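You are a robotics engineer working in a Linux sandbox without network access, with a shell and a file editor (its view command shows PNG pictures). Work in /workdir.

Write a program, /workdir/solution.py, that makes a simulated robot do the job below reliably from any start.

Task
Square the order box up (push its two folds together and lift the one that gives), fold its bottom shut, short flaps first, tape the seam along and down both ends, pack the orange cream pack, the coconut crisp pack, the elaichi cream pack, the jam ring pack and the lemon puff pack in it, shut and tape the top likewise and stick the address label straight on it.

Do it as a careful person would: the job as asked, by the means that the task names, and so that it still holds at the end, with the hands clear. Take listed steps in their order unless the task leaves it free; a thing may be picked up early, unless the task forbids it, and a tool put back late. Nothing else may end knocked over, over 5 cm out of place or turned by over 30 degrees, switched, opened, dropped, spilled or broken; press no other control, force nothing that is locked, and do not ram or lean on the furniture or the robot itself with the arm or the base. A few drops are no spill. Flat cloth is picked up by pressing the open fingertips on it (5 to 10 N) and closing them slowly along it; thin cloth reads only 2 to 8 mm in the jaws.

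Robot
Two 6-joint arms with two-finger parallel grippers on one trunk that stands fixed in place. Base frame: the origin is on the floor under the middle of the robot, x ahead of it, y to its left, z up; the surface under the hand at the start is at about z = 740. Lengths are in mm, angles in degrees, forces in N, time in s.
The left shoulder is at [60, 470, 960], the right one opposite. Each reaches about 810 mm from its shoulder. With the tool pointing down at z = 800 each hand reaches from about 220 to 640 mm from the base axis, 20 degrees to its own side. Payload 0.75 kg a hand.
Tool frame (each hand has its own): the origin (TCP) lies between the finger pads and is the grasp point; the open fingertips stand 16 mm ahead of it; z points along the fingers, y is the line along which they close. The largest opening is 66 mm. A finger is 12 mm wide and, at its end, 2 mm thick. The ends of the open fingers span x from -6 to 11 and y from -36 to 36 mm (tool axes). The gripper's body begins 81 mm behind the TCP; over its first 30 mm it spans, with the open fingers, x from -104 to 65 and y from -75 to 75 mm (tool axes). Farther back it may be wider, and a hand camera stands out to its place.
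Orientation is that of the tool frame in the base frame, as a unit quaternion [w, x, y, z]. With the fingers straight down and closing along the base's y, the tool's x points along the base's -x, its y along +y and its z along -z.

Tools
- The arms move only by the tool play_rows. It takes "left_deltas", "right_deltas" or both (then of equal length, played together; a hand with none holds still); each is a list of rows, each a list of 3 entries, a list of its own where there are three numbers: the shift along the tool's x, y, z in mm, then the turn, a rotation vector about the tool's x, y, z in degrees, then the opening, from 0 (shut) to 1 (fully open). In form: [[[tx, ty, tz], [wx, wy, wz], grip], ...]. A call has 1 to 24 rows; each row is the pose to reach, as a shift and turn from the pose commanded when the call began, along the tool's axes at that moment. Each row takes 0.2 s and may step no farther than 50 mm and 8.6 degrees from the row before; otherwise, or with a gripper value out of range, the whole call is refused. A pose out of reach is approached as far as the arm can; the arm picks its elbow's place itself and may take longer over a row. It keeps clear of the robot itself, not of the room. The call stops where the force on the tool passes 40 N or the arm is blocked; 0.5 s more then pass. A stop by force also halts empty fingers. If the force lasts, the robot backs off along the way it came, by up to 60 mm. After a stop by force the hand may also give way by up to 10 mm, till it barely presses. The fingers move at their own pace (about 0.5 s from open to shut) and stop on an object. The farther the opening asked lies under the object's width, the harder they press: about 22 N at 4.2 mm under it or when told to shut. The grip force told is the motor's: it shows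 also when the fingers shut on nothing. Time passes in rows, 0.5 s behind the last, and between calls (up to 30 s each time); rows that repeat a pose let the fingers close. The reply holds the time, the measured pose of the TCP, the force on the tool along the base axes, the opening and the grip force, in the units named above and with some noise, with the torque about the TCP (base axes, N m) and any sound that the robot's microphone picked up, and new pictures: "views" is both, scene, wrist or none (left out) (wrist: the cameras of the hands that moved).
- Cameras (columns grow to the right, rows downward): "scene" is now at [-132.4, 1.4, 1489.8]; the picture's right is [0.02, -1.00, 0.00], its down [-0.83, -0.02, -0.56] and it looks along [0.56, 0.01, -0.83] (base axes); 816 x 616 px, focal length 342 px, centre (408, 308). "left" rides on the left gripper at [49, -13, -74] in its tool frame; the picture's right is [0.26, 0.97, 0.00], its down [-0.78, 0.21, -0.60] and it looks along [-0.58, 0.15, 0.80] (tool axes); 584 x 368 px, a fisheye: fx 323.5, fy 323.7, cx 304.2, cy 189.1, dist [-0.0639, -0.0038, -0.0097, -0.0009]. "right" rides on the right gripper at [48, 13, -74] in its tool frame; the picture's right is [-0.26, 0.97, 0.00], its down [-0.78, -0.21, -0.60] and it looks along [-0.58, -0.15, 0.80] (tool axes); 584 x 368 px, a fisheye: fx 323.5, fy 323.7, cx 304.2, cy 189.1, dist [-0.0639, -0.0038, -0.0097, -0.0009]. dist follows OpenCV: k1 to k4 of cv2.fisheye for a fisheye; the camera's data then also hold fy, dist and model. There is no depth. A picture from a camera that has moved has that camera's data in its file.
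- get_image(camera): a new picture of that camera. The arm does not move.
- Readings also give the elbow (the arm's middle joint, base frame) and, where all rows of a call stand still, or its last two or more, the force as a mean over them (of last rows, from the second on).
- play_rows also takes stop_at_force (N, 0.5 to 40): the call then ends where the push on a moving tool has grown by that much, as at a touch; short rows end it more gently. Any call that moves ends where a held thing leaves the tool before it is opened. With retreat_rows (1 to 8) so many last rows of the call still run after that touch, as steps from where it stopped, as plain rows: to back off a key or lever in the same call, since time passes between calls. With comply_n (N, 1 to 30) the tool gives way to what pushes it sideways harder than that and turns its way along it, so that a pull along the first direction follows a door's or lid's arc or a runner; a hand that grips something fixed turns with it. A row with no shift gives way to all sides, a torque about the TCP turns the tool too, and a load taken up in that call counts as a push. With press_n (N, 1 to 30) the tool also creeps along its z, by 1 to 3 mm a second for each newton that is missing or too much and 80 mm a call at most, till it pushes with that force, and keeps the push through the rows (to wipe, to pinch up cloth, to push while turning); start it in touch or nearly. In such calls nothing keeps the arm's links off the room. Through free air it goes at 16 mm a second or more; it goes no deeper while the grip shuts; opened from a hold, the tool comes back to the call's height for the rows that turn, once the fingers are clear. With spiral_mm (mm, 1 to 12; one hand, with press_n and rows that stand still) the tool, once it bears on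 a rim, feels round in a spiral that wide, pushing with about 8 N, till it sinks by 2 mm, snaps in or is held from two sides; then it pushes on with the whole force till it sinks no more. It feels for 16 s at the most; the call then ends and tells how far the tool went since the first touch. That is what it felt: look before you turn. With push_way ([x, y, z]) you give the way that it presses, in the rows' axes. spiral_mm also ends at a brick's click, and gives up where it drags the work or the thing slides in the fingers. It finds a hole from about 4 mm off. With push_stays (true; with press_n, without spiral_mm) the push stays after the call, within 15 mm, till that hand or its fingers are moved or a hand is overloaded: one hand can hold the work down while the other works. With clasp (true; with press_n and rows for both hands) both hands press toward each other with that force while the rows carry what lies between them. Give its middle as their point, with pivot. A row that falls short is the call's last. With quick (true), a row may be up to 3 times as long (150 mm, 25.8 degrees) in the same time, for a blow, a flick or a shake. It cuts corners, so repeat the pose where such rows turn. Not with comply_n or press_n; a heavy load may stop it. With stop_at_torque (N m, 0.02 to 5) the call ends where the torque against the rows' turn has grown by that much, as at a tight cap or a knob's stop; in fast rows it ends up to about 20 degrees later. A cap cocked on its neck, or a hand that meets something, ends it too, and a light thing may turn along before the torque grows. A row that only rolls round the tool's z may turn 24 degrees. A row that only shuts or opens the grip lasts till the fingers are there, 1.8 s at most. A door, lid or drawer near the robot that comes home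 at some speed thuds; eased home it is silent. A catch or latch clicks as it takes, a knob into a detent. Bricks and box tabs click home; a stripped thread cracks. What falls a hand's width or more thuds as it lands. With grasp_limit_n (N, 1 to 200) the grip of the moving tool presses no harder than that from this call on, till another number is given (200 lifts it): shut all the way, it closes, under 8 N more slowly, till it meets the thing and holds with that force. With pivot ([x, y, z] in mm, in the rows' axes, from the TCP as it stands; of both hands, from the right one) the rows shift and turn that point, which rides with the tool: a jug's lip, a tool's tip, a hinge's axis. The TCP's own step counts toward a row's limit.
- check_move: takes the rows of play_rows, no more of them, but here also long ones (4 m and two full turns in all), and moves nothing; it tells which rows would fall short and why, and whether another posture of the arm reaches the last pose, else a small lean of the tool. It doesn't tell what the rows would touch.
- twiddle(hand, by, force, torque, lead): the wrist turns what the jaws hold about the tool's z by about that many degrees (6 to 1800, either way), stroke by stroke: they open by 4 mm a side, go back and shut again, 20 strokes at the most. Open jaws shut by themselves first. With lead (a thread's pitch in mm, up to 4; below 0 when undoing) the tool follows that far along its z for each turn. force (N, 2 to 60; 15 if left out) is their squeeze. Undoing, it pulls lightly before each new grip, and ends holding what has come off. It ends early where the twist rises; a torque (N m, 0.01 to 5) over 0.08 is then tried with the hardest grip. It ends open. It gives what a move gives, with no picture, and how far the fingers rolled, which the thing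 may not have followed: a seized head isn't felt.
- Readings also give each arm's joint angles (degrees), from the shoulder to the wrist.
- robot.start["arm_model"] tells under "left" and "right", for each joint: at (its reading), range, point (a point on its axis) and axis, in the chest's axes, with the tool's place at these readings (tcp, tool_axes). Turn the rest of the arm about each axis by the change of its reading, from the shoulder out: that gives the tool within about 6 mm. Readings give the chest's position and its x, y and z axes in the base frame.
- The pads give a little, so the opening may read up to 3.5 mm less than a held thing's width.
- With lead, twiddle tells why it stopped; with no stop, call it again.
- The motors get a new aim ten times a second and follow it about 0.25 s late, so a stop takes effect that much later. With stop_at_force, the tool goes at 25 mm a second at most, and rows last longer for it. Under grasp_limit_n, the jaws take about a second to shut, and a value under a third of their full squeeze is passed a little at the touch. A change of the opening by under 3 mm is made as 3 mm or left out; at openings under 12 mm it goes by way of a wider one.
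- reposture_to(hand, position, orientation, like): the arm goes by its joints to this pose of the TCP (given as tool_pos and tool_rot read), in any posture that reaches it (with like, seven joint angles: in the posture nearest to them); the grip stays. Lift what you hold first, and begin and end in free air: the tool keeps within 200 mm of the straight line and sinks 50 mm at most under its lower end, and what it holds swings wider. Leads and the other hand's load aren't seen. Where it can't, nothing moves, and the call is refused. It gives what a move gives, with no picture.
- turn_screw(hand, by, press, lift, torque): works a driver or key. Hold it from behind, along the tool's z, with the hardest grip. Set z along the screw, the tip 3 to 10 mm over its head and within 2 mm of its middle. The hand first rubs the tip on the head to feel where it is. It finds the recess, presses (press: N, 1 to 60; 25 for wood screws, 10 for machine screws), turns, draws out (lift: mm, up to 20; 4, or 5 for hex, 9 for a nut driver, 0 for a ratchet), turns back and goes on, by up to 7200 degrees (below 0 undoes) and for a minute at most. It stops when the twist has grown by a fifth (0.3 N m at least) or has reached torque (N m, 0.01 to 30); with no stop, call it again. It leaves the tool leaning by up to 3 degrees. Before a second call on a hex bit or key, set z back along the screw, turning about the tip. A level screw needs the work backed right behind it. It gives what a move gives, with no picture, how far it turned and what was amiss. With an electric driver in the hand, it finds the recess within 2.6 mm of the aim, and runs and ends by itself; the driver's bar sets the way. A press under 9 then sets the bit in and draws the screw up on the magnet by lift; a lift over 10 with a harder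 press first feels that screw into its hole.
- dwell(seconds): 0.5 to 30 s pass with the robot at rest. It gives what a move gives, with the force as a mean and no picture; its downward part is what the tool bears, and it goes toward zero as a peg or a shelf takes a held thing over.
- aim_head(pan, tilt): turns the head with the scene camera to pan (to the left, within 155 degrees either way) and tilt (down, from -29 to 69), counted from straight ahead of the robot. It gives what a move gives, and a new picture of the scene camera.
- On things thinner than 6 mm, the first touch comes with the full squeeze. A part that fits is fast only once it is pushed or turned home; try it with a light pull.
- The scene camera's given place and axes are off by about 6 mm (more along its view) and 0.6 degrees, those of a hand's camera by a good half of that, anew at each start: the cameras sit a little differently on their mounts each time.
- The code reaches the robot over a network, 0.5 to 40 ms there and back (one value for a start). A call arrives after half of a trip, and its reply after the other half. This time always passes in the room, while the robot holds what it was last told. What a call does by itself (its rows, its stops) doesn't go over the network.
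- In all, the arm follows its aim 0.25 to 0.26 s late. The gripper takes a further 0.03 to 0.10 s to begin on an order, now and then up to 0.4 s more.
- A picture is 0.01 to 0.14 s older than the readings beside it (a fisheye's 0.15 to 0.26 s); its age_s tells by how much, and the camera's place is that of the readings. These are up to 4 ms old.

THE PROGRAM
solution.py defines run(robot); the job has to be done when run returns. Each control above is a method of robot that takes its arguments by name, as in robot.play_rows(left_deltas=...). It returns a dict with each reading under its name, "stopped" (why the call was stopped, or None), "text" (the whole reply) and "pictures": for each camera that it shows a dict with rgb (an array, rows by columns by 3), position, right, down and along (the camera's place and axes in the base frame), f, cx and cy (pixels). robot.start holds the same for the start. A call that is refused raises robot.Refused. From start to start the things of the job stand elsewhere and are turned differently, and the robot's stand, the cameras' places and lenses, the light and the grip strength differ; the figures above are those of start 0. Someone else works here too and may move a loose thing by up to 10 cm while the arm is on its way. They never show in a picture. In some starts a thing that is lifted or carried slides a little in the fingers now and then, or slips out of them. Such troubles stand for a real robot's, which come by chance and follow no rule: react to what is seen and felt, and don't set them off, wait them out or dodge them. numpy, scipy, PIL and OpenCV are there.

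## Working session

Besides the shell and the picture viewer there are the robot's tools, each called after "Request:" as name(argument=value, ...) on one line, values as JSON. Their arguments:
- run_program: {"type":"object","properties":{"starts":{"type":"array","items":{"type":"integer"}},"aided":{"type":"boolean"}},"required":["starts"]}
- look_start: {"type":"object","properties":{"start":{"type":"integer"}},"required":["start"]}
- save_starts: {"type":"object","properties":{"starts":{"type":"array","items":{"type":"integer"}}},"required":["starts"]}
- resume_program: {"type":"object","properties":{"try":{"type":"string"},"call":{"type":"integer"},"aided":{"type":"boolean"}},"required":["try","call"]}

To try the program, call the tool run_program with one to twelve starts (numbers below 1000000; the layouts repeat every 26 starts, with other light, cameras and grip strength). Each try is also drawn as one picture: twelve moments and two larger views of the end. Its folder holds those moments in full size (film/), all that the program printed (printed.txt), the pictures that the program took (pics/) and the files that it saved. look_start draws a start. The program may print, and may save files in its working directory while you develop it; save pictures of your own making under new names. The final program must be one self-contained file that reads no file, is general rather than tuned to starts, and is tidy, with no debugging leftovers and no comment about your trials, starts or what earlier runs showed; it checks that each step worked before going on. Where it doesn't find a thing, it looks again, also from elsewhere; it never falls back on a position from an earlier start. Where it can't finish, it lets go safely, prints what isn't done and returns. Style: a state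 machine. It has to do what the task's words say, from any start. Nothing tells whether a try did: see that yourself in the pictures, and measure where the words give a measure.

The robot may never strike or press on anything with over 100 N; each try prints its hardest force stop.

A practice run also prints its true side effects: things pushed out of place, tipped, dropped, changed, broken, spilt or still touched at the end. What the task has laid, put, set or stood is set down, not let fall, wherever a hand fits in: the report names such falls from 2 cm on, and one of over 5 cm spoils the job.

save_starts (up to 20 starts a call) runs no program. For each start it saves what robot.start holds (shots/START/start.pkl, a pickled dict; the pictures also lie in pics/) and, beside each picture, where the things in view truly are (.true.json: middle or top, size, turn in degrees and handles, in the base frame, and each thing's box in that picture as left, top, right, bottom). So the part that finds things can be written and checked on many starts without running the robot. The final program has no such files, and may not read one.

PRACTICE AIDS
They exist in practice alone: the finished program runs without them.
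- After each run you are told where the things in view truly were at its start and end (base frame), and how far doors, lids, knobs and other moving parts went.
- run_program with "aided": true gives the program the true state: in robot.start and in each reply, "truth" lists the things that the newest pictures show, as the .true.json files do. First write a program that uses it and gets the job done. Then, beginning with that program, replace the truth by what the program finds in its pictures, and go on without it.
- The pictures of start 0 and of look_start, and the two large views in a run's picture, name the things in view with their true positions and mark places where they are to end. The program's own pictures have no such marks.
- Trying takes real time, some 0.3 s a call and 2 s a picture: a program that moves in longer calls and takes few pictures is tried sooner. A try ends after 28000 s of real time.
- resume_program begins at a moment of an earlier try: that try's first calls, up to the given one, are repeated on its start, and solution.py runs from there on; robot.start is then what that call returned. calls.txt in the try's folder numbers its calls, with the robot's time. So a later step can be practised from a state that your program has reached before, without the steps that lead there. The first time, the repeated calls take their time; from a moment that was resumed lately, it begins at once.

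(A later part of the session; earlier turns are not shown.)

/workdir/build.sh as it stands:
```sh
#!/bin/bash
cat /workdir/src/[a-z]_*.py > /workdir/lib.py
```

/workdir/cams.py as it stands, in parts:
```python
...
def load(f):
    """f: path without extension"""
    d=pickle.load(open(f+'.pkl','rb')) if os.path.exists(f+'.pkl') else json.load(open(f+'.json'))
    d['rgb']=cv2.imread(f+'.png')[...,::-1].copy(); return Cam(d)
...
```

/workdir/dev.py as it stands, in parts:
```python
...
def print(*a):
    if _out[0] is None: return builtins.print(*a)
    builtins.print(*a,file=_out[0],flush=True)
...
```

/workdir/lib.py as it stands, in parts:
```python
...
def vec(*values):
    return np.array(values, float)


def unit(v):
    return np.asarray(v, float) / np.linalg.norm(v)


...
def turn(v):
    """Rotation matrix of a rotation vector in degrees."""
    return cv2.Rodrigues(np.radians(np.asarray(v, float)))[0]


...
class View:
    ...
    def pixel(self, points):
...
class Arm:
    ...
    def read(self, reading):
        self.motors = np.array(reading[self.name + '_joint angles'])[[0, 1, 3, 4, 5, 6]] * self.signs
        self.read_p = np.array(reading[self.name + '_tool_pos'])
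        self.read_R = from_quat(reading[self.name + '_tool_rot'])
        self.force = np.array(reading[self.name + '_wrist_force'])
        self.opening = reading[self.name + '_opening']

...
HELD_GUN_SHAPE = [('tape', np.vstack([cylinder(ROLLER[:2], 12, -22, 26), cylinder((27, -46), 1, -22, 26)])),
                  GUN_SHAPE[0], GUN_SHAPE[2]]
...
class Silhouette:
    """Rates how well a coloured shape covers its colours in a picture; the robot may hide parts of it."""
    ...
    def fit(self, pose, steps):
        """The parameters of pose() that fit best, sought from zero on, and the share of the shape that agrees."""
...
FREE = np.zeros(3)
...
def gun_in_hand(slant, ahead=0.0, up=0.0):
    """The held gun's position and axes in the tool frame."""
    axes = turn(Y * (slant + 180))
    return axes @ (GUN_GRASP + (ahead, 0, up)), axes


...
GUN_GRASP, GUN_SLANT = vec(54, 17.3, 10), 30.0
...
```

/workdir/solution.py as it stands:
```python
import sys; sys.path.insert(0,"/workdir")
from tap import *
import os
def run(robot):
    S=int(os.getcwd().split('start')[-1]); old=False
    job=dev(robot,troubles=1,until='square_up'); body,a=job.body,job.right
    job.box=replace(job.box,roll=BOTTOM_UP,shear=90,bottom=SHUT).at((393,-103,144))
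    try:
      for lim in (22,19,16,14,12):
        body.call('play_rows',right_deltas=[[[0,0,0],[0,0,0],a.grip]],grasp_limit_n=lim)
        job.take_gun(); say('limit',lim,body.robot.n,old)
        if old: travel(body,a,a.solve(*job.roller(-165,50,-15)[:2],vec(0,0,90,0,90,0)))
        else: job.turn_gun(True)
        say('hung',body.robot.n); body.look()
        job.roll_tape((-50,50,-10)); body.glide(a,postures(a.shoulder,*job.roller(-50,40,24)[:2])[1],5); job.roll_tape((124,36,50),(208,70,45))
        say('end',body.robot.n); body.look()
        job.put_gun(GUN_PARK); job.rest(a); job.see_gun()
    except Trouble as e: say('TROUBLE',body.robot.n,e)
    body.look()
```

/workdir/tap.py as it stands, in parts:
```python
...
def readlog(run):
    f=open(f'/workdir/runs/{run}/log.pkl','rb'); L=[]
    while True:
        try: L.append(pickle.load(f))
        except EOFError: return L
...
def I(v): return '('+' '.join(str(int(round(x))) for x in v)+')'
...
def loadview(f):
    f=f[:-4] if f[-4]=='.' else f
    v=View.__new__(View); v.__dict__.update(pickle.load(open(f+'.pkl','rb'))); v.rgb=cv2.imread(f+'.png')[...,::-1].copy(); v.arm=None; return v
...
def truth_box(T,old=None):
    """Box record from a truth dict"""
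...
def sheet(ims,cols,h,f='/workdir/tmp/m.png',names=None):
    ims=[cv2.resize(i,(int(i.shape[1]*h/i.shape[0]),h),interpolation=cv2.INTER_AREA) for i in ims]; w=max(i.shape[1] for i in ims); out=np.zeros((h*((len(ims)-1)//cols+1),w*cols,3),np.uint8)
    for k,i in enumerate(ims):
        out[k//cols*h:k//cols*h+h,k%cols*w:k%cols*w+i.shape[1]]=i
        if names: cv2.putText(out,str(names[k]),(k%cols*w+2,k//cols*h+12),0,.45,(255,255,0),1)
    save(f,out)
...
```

```bash
cd /workdir && cat > gunfit.py <<'E'
from tap import *
import glob,re
def cases(runs):
    out=[]
    for run in runs:
        L={e['n']:e for e in readlog(run)}; snaps=sorted(glob.glob(f'/workdir/runs/{run}/snap/*.pkl'),key=lambda f:int(f.split('/')[-1][:-4])); job=pickle.load(open(snaps[1],'rb'))[0]; a=job.right
        for l in open(f'/workdir/runs/{run}/out.txt'):
            if 'see_gun_in_hand' in l and '!!' not in l:
                n=int(l.split()[0]); v=loadview(f'/workdir/runs/{run}/p/{n:03d}_scene.pkl'); a.read(L[n-1]['r']); p,R=a.pose
                g=[t for k,t in v.truth.items() if 'gun' in k]
                if not g: continue
                g=g[0]; c=np.array(g['centre']); h=np.array(g['handles'][0]); A=R@gun_in_hand(35)[1]
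                for _ in range(3): A=turn(np.degrees(np.cross(A@unit(vec(-93,-17.5,0)),unit(h-c))))@A
                tb=truth_box(v.truth,v.box)[0]
                out.append(dict(run=run,n=n,v=v,p=p,R=R,c=c,A=A,tb=tb,g=g))
    return out
def draw(v,items,around,half=42,s=5):
    u=v.pixel(around).astype(int); a=u-half; im=cv2.resize(v.rgb[a[1]:a[1]+2*half,a[0]:a[0]+2*half],None,fx=s,fy=s,interpolation=cv2.INTER_CUBIC); im=np.clip(im*1.3,0,255).astype(np.uint8)
    for (p,R),col in items:
        for _,pts in HELD_GUN_SHAPE:
            cv2.polylines(im,[cv2.convexHull(np.rint((v.pixel(p+pts@R.T)-a+.5)*s-.5).astype(np.int32))],True,col,1)
    return im
E
python - <<'E'
from gunfit import *
C=cases(['082_start19','082_start7','081_start2']); print([(c['run'][4:],c['n']) for c in C]); print(C[1]['g'])
ims=[];names=[]
for c in [C[i] for i in (0,1,2,4,5,13)]:
    def pose(values):
        m,ax=gun_in_hand(GUN_SLANT+2+values[0],*values[1:]); return c['p']+c['R']@m,c['R']@ax
    f,share=Silhouette(c['v'],HELD_GUN_SHAPE,*pose(FREE),0.5).fit(pose,vec(4,4,2))
    ims.append(draw(c['v'],[(pose(f),(0,255,255)),((c['c'],c['A']),(0,255,0))],c['c']+c['A']@vec(20,-10,0),52,4)); names.append(f"{c['run'][4:]} {c['n']} {I(f)}")
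sheet(ims,3,416,names=names)
E
```

```text
[('start19', 277), ('start19', 288), ('start19', 310), ('start7', 291), ('start7', 302), ('start7', 324), ('start7', 421), ('start7', 424), ('start7', 443), ('start7', 793), ('start7', 804), ('start7', 817), ('start7', 838), ('start2', 275), ('start2', 286), ('start2', 305), ('start2', 730), ('start2', 741), ('start2', 760)]
{'name': 'red tape gun', 'centre': [565.0, -220.0, 1096.0], 'size': [307.0, 125.0, 58.0], 'yaw': 139.0, 'tilt': 91, 'foot_top_z': [937.0, 1254.0], 'handles': [[556.0, -216.0, 1190.0]]}
```

View /workdir/tmp/m.png

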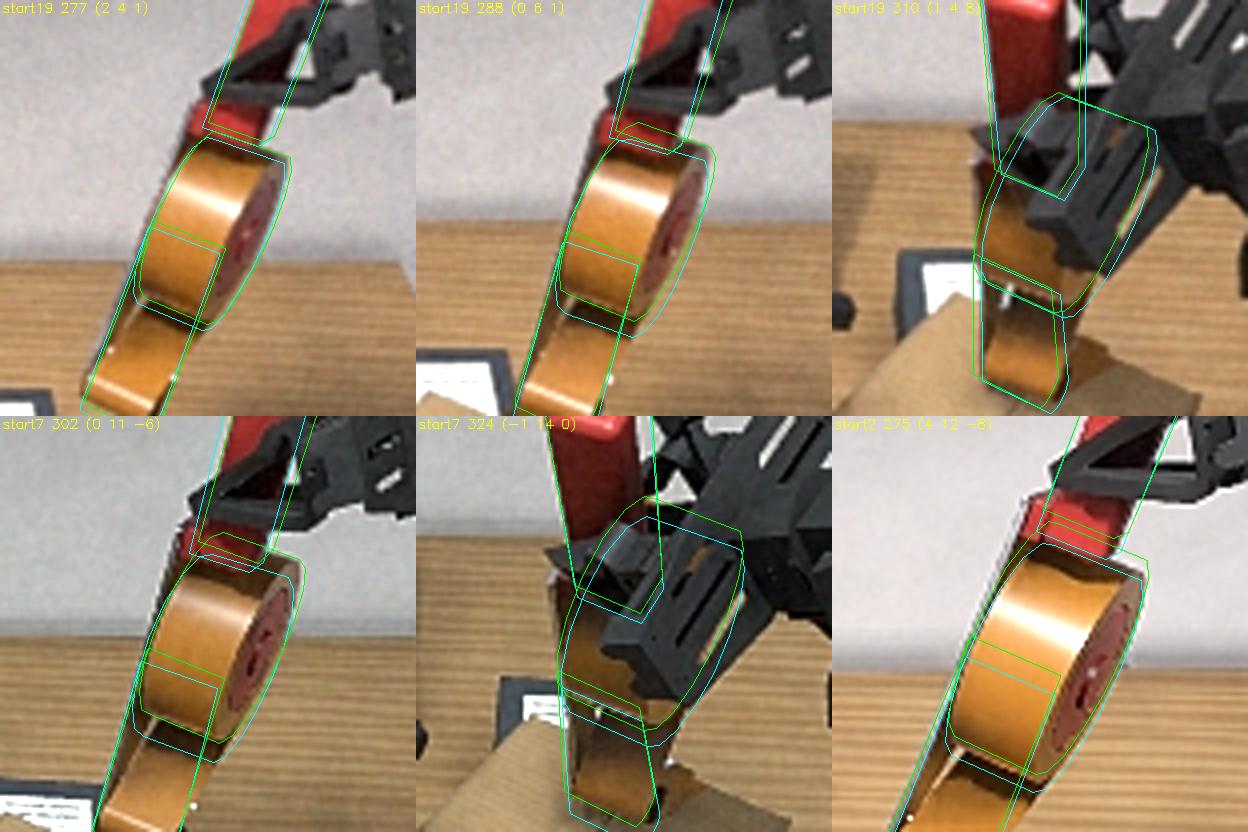

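```bash
cd /workdir && ls && wc -l src/*.py && cat mk.sh
```

```text
__pycache__
build.sh
c.sh
cams.py
dev.py
dry.py
dry2.py
drystub.py
ed.py
gunfit.py
gunlog.py
inhand.py
last
last.sh
lib.py
mk.sh
o.sh
pics
recal.py
runs
sfm.py
shots
show.sh
solution.py
src
start0
steps.py
tap.py
tap_old.py
tmp
tools_m.py
  162 src/a_geom.py
  233 src/b_arms.py
  138 src/c_calib.py
  146 src/d_paths.py
  190 src/e_box.py
  181 src/f_things.py
  158 src/g_poses.py
  733 src/h_job.py
 1941 total
#!/bin/bash
# mk.sh "args of dev()" -> writes the dev solution.py
./build.sh; printf 'import sys; sys.path.insert(0,"/workdir")\nfrom tap import *\n%b\ndef run(robot): dev(robot,%s)\n' "$2" "$1" > /workdir/solution.py
```

```bash
cd /workdir && cat src/h_job.py | sed -n 1,420p
```

```text
# ------------------------------------------------------------------ the job

# Where the box is worked on (x, y, yaw), and where the gun waits meanwhile.
FLAT_SITE, ROLL_SITE, TAPE_SITE = (405, -45, 90), (388, -30, 90), (380, -110, 136)
PACK_SITE, LABEL_SITE = (383, 40, 90), (400, 60, 90)
GUN_PARK = Place(vec(585, -470, GUN_LEVEL), 25.0)
# For each pack: where along the box it goes down, where it is laid, and the level that it lies on.
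PACK_SLOTS = ((-50, -50, 8), (12, -48, 8), (14, 14, 4), (-49, -49, 52), (12, 12, 48))
LABEL_OFF_SEAM = -46.0
TRIES = 4


class Job:
    """The state machine. Each state looks at how things are, does its step, checks it and names the next state."""

    def __init__(self, robot):
        self.body = Body(robot)
        self.left, self.right = self.body.arms
        self.box = Box(440, 130, 90, LYING, shear=2)
        self.edges = self.label = self.gun = self.gun_home = self.gun_hold = None
        self.packs, self.bare, self.gun_hangs = {}, [], False
        self.tries, self.attempt = Counter(), 0
        self.to_do = ['square the box up', 'shut its bottom', 'tape its bottom', *(f'pack the {name}' for name in PACKS),
                      'shut its top', 'tape its top', 'stick the label on', 'put the tape gun back']

    def run(self, state=None):
        state = state or self.survey
        while state:
            self.attempt = self.tries[state.__name__, len(self.to_do)]
            self.tries[state.__name__, len(self.to_do)] += 1
            if self.attempt >= TRIES:
                return self.give_up()
            try:
                state = state()
            except Trouble as trouble:
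                print(f'{state.__name__}: {trouble}')
                self.withdraw()
        print('The box is packed, taped and labelled.')

    def done(self, step):
        if step in self.to_do:
            self.to_do.remove(step)

    def withdraw(self):
        """Takes the hands up and away; one that holds the flaps down stays."""
        for arm in self.body.arms:
            if arm.holds != 'flaps':
                with suppress(Trouble):
                    if arm.holds is None:
                        self.body.grip(arm, min(1, max(arm.grip, (arm.opening + 14) / 66)))
                    p, R = arm.goal
                    if clearance(self.body, arm, arm.goal_q) < 30:
                        self.body.lift_off(arm, Z * 10 - R[:, 2] * 15, Z * max(40, 990 - p[2]) - R[:, 2] * 25)
                with suppress(Trouble):
                    travel(self.body, arm, REST[arm.name])

    def rest(self, *arms):
        for arm in arms or self.body.arms:
            travel(self.body, arm, REST[arm.name])

    def give_up(self):
        with suppress(Trouble):
            if self.left.holds == 'flaps':
                self.left.hold(None)
            self.withdraw()
            if self.right.holds == 'gun':
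                self.put_gun(GUN_PARK)
            self.rest()
        print('Not done:', ', '.join(self.to_do))

    # ---- looking

    def seek(self, what, finder):
        """Finds a thing with the head's camera or, failing that, with the cameras of free hands."""
        found = finder(self.body.look())
        free = [arm for arm in self.body.arms if arm.holds is None and not arm.push.any()]
        if found is None and free:
            self.rest(*free)
            found = finder(self.body.look())
        for arm in free:
            for q in SURVEY[arm.name][:4]:
                if found is not None:
                    break
                if clearance(self.body, arm, vec(*q)) > 30:
                    travel(self.body, arm, vec(*q))
                    found = finder(self.body.look(arm))
                    self.rest(arm)
        if found is None:
            raise Trouble(f'{what} is not to be seen')
        return found

    def expect(self, box):
        self.box, self.body.blocks['box'] = box, box.block

    def see_box(self, *others):
        """Finds the box, in the shape that it should have or in one of these others."""
        def finder(view):
            self.edges = EdgeMap(view)
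            box = max((self.edges.search(box, 136, 33) for box in (self.box, *others)), key=self.edges.rate)
            return box if self.edges.clarity(box) > 0.115 else None

        self.expect(self.seek('the box', finder))
        return self.box

    def see_flaps(self, *which):
        self.expect(self.edges.settle(self.edges.fit_flaps(self.box, self.box.end, which)))
        return [getattr(self.box, self.box.end)[i] for i in which]

    def see_gun(self):
        self.gun = self.seek('the tape gun', find_gun)
        self.body.blocks['gun'] = Block(self.gun.p, (310, 125, 60), self.gun.axes)

    def see_pack(self, name):
        keep_off = [block for key, block in self.body.blocks.items() if key not in PACKS]
        self.packs[name] = pack = self.seek(f'the {name}', lambda view: find_pack(view, name, (210, -300), (800, 620), keep_off))
        self.body.blocks[name] = Block(pack.p, (140, 50, 50), pack.axes)
        return pack

    def confirm(self, what, arm, shape, place, mm):
        """Makes sure that a thing still lies under the hand that is about to take it."""
        seen, share = fit_place(self.body.look(arm), shape, place, 0.2)
        if share < 0.15 or np.any(np.abs((seen.p - place.p) @ place.axes) > (20, mm, 1)):
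            raise Trouble(f'{what} has been moved')
        return seen

    def approach(self, routes):
        """Brings hands to the starts of their routes and makes sure that the box is still where it was."""
        for arm, route in routes.items():
            if route[0][2] is not None and abs(route[0][2] - arm.grip) > 0.01:
                self.body.grip(arm, route[0][2], wait=1)
            reach(self.body, arm, route)
        edges = EdgeMap(self.body.look())
        found = edges.search(self.box, 112, 18)
        if not found.is_at((self.box.x, self.box.y, self.box.yaw), 7, 3) and edges.rate(found) > edges.rate(self.box) + 25:
            self.expect(found)
            raise Trouble('the box has been moved')

    def approach_both(self, *pairs):
        self.approach(dict(zip(self.body.arms, zip(*pairs))))

    # ---- moving the box

    def place_box(self, site, mm, degrees):
        """Brings the box to a site in the way that suits its shape."""
        for _ in range(4):
            box = self.box
            if box.is_at(site, mm, degrees):
                return
            move = self.drag_box if box.roll == LYING else self.carry_box if max(getattr(box, box.end)) < 45 else self.slide_box
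            move(box, site)
            self.expect(box.at(site))
            self.see_box()
        if not self.box.is_at(site, 2 * mm, 2 * degrees):
            raise Trouble('the box does not go to its site')

    def carry_box(self, box, site):
        body, there = self.body, box.at(site)
        way = [on_flap_tops(box.at(site, part), 0, 12) for part in np.linspace(0, 1, 8)]
        self.approach_both(on_flap_tops(box, 0.6, 50), on_flap_tops(box, 0.6), *way)
        body.both(on_flap_tops(box, 0.6, 15), on_flap_tops(box, 0.6), step=15)
        body.both(on_flap_tops(box, 0), wait=4)
        if min(arm.opening for arm in body.arms) < 0.5:
            raise Trouble('a hand has missed its flap')
        packed = len(PACKS) - len(self.packs)
        self.left.hold(None, 1 + 0.5 * packed)
        self.right.hold(None, 1 + 0.7 * packed)
        try:
            body.both(*way, step=15, spin=4)
            body.both(on_flap_tops(there, 0), step=6)
        finally:
            for arm in body.arms:
                arm.hold(None)
        body.both(on_flap_tops(there, 0), wait=1)
        body.both(on_flap_tops(there, 0.6), wait=3)
        body.both(on_flap_tops(there, 0.6, 15), on_flap_tops(there, 0.6, 55))

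    def drag_box(self, box, site):
        there = box.at(site)
        way = [on_flat(box.at(site, part), 8) for part in np.linspace(0, 1, 8)]
        self.approach_both(on_flat(box, 0, 40), *way)
        self.body.both(on_flat(box), way[0], step=10, wait=1)
        drags = [3 * unit(end[0] - start[0] + 1e-3) for start, end in zip(way[0], way[-1])]
        self.body.both(*[[(p, R, grip, push + drag) for (p, R, grip, push), drag in zip(pair, drags)] for pair in way],
                       on_flat(there, 8), on_flat(there), on_flat(there, 0, 60), step=12, spin=3)

    def slide_box(self, box, site):
        there = box.at(site)
        way = [on_corners(box.at(site, part), 6) for part in np.linspace(0, 1, 8)]
        self.approach_both(on_corners(box, 0, 16, 55), on_corners(box, 0, 16), *way)
        self.body.both(on_corners(box, 0, 16), on_corners(box), way[0], step=10, wait=1)
        self.body.both(*way, step=12, spin=3)
        self.body.both(on_corners(there), on_corners(there, 0, 12), on_corners(there, 0, 12, 55), step=12)

    def roll_box(self, roll, site):
        """Clasps the box by its ends, turns it about its length and sets it down at a site."""
        body, box = self.body, self.box
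        there = replace(box.at(site), roll=roll)
        start, end = (each.centre + each.axes[:, 2] * 14 * (box.bottom == SHUT) for each in (box, there))
        first = 180 if box.roll == LYING else 0
        last, over = first + roll - box.roll, np.append((start + end)[:2] / 2, 930)
        dips = [15 * cosd(angle) ** 2 for angle in (first, last)]

        def hands(x, y, z, *more):
            return on_ends(vec(x, y, z), *more)

        keys = [(*start, box.yaw, first, dips[0], 10), (*start[:2], 925, box.yaw, first, 3, 10),
                (*over, (box.yaw + there.yaw) / 2, (first + last) / 2, 0, 10), (*end[:2], 920, there.yaw, last, 0, 10),
                (*(end + Z * 30), there.yaw, last, dips[1] * 0.7, 10), (*(end - Z * 3), there.yaw, last, dips[1] * 0.8, 10)]
        beside, after = hands(*keys[0][:6], 0, 30), hands(*keys[-1][:6], 0, 25)
        way = sweep(hands, keys, 8)
        self.approach_both([raised(pose, Z * 60) for pose in beside], beside, *way)
        body.both(beside)
        body.both(hands(*keys[0][:6], 0, 3), hands(*keys[0]), step=10, wait=2)
        body.both(*way, step=15)
        self.expect(there)
        body.both(hands(*keys[-1][:6]), after, step=10)
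        body.both([raised(pose, Z * 100 - pose[1][:, 2] * 15) for pose in after])

    # ---- the gun

    def take_gun(self):
        body, arm = self.body, self.right
        if arm.holds == 'gun' and arm.opening > 12:
            return
        arm.hold(None)
        self.gun_hangs = False
        self.see_gun()
        body.grip(arm, 0.75, wait=1)
        p, R = on_handle(self.gun)
        q = max(postures(arm.shoulder, p, R), key=joint_room, default=None)
        travel(body, arm, arm.solve(p + Z * 90, R, q))
        body.glide(arm, arm.solve(p + Z * 48, R), 1)
        seen = self.confirm('the tape gun', arm, GUN_SHAPE, self.gun, 12)
        p = p + R[:, 1] * ((seen.p - self.gun.p) @ R[:, 1])
        for height in (24, 6, 3, 0.5, -2):              # as deep as the table and the gun's base plate allow
            body.glide(arm, arm.solve(p + Z * height, R), 1)
            if arm.force[2] > 7:
                body.glide(arm, arm.solve(p + Z * (height + 1.5), R), 1)
                break
        body.grip(arm, 0, wait=4)
        if not 15 < arm.opening < 28:
            body.grip(arm, 0.75)
            raise Trouble('the handle of the tape gun is not in the jaws')
        del body.blocks['gun']
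        self.gun_home = self.gun_home or self.gun
        self.hold_gun(*gun_in_hand(GUN_SLANT + 2))
        body.glide(arm, arm.solve(p + Z * 60, R), 2)
        if arm.opening < 12:
            raise Trouble('the tape gun has slipped out')

    def hold_gun(self, middle, axes):
        self.gun_hold = middle, axes
        corners = np.vstack([lattice((-153, -100, -40), (-30, -5), (-20, 20)), lattice((-20, 34, 90), (-48, 8, 62), (-29, 29)),
                             lattice((125, 153), (-62, -22), (-29, 29))])
        self.right.hold('gun', 4.5, middle + axes @ (25 * X), middle + axes @ ROLLER, middle + corners @ axes.T, -axes[:, 2])

    def see_gun_in_hand(self):
        """Measures how the gun sits in the jaws."""
        view, (p, R) = self.body.look(), self.right.pose

        def pose(values):
            middle, axes = gun_in_hand(GUN_SLANT + 2 + values[0], *values[1:])
            return p + R @ middle, R @ axes

        (slant, ahead, up), share = Silhouette(view, HELD_GUN_SHAPE, *pose(FREE), 0.5).fit(pose, vec(4, 4, 2))
        if share < 0.1 or self.right.opening < 12:
            raise Trouble('the tape gun is not in the hand')
        self.hold_gun(*gun_in_hand(GUN_SLANT + 2 + slant, ahead - np.clip(ahead, -11, 11), up))

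    def put_gun(self, place):
        body, arm = self.body, self.right
        if self.gun_hangs:
            self.turn_gun(hanging=False)
        p, R = on_handle(place)
        q = max(postures(arm.shoulder, p + Z * 25, R), key=joint_room, default=None)
        travel(body, arm, arm.solve(p + Z * 85, R, q))
        body.glide(arm, q, 2)
        for height in (14, 8, 5, 3):
            body.glide(arm, arm.solve(p + Z * height, R), 1)
            if arm.force[2] > 5:
                break
        arm.hold(None)
        self.gun, body.blocks['gun'] = place, Block(place.p, (310, 125, 60), place.axes)
        body.grip(arm, 0.75)
        body.glide(arm, arm.solve(p + Z * 90, R), 3)

    def turn_gun(self, hanging):
        """Turns the gun roller down, or back level, without its weight twisting it sideways in the jaws."""
        arm = self.right
        stations = [(vec(530, -450, 925), turn(Z * yaw) @ frame(-Z, Y)) for yaw in (GUN_PARK.yaw, self.box.yaw - 270)]
        for p, R in (stations + [self.roller(-165, 50, -15)[:2]])[::1 if hanging else -1]:
            travel(self.body, arm, arm.solve(p, R, vec(0, 0, 90, 0, 90, 0)))
        self.gun_hangs = hanging

    def roller(self, spot, height, slope, wall=0.0, down=0.0):
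        """The pose that puts the gun's roller over the seam, pushing on an end wall or downwards."""
        (along, across), arm = self.box.level_axes, self.right
        point = self.box.lid + along * spot + across * 0.6 * wall + Z * (height + 2)
        for angle in slope - np.arange(0, 20, 2):
            ahead, aside = lean(along, angle), -along * cosd(angle) + Z * sind(angle)
            R = np.column_stack([ahead, aside, np.cross(ahead, aside)]) @ self.gun_hold[1].T
            pose = touch(point, R, arm.contact, 0, along * wall - Z * down)
            if np.linalg.norm(pose[0] - HAND * R[:, 2] - arm.shoulder) < 590:
                break
        return pose

    def roll_tape(self, *keys):
        """Rolls the gun through these roller poses, keeping up a downward push; returns how often the tape was heard to rip."""
        arm, self.body.heard, sink = self.right, '', 0.0
        for key in keys:
            p, R, grip, push = self.roller(*key)
            for _ in range(4):
                self.body.go(arm, (p - Z * sink * (push[2] < 0), R, grip, push), step=8, wait=1)
                if push[2] == 0:
                    break
                before, sink = sink, np.clip(sink - np.clip(arm.lag[2], -5, 5), -12, 15)
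                if sink < before + 2:
                    break
        return self.body.heard.count('rip')

    # ---- states

    def survey(self):
        body = self.body
        body.call('aim_head', pan=0, tilt=52)
        for arm in body.arms:
            body.swing(arm, REST[arm.name])
        views = [body.look()]
        for arm in body.arms:
            for q in SURVEY[arm.name]:
                body.swing(arm, vec(*q))
                views.append(body.look(arm))
            body.swing(arm, REST[arm.name])
        for name, arm in (('scene', None), ('left', self.left), ('right', self.right)):
            body.gains[name] = white_balance([view for view in views if view.arm is arm])
        calibrate(body, views, self.seek('the label', find_label).p)
        self.label = self.seek('the label', find_label)
        body.blocks['feeder'] = Block(self.label.p + vec(14, 0, -37), (145, 110, 76))
        body.blocks['leaflet'] = Block(self.label.p + vec(160, 330, 45), (180, 480, 240))
        self.see_box()
        self.see_gun()
        for name in PACKS:
            self.see_pack(name)
        return self.park_gun

    def park_gun(self):
        self.take_gun()
        self.put_gun(GUN_PARK)
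        self.rest(self.right)
        self.see_gun()
        if np.linalg.norm(self.gun.p - GUN_PARK.p) > 60:
            raise Trouble('the tape gun is still in the way')
        return self.square_up

    def see_shear(self):
        box = self.see_box(*(replace(self.box, shear=shear) for shear in (2, 20, 40, 60, 75, 90, 105)))
        for reach_degrees in (12, 4):
            box = self.edges.settle(self.edges.fit_shear(box, np.clip(box.shear + np.linspace(-1, 1, 9) * reach_degrees, 2, 135)))
        self.expect(box)
        return box

    def open_box(self, box):
        """Pushes the folds together and lifts the right one; the right hand is left holding the box open."""
        body, along = self.body, box.level_axes[0]
        force = 21 + 2 * self.attempt
        keys = [(2, force, 12, 0), (5, force, 12, 0), (10, force, 12, 0), (20, 15, 12, 0), (30, 10, 12, 0), (40, 6, 12, 0),
                (55, 4, 15, 0), (70, 4, 30, 0), (80, 4, 40, -5), (90, 4, 46, -10), (100, 3, 46, -12)]
        keys = [key for key in keys if key[0] > box.shear - 12]
        way = sweep(partial(on_folds, box), keys)
        beside, touching = (on_folds(box, keys[0][0], 0, *keys[0][2:], gap) for gap in (14, 0))
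        self.approach_both([raised(pose, Z * 60) for pose in beside], beside, *way)
        body.both([raised(pose, Z * 10) for pose in beside], step=15)
        body.both((beside[0][:3] + (-2 * Z,), beside[1]), (touching[0][:3] + (-2 * Z,), touching[1]), step=5)
        for count, key in enumerate(keys):
            body.both(*way[5 * count - 5:5 * count] or [on_folds(box, *key)], step=12, wait=2 * (key[0] < 15))
            slack = (self.left.lag - self.right.lag) @ along
            if slack > 20 or self.right.felt @ along < key[1] - 10:
                body.both(*[[raised(pose, FREE) for pose in pair] for pair in way[:5 * count][::-2]], beside, step=12)
                raise Trouble('the fold does not give')
        body.go(self.right, on_corner(box, 100, 15))
        body.call('dwell', seconds=5)
        body.lift_off(self.left, along * 20 + Z * 20, along * 120 + Z * 150)
        self.expect(replace(box, shear=100))
        if self.see_shear().shear < 75:
            raise Trouble('the box has not stayed open')

    def square_up(self):
        body = self.body
        if self.see_shear().shear < 15:
            self.place_box(FLAT_SITE, 20, 4)
        if self.box.shear < 75:
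            self.open_box(self.box)
        box = self.box
        keys = [(box.shear, 6), (105, 6), (115, 5), (135, 4)]
        way = sweep(partial(on_back, box), keys)
        self.approach({self.left: [on_back(box, box.shear, gap=50), *way]})
        body.go(self.left, on_back(box, box.shear, gap=15), on_back(box, box.shear), on_back(box, *keys[0]), step=8)
        if self.right.push.any():
            body.lift_off(self.right, -box.level_axes[0] * 15 + Z * 10, -box.level_axes[0] * 100 + Z * 100)
        body.go(self.left, *way, step=10)
        body.call('dwell', seconds=15 + 5 * self.attempt)
        body.go(self.left, *sweep(partial(on_back, box), [(135, 4), (105, 5), (90, 5)], 8), step=10)
        body.go(self.left, on_back(box, 90), on_back(box, 90, gap=20), step=5, wait=5)
        body.go(self.left, on_back(box, 90, gap=80))
        self.expect(replace(box, shear=90))
        self.rest()
        if self.see_shear().shear < 82:
            raise Trouble(f'the box has sprung back to {self.box.shear:.0f} degrees')
        self.done('square the box up')
        return self.stand_bottom_up

    def stand_bottom_up(self):
        if self.see_box(replace(self.box, roll=BOTTOM_UP)).roll == LYING:
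            self.roll_box(BOTTOM_UP, ROLL_SITE)
            self.rest()
            if self.see_box(replace(self.box, roll=LYING)).roll == LYING:
                raise Trouble('the box has not turned')
        self.expect(replace(self.box, shear=90))
```

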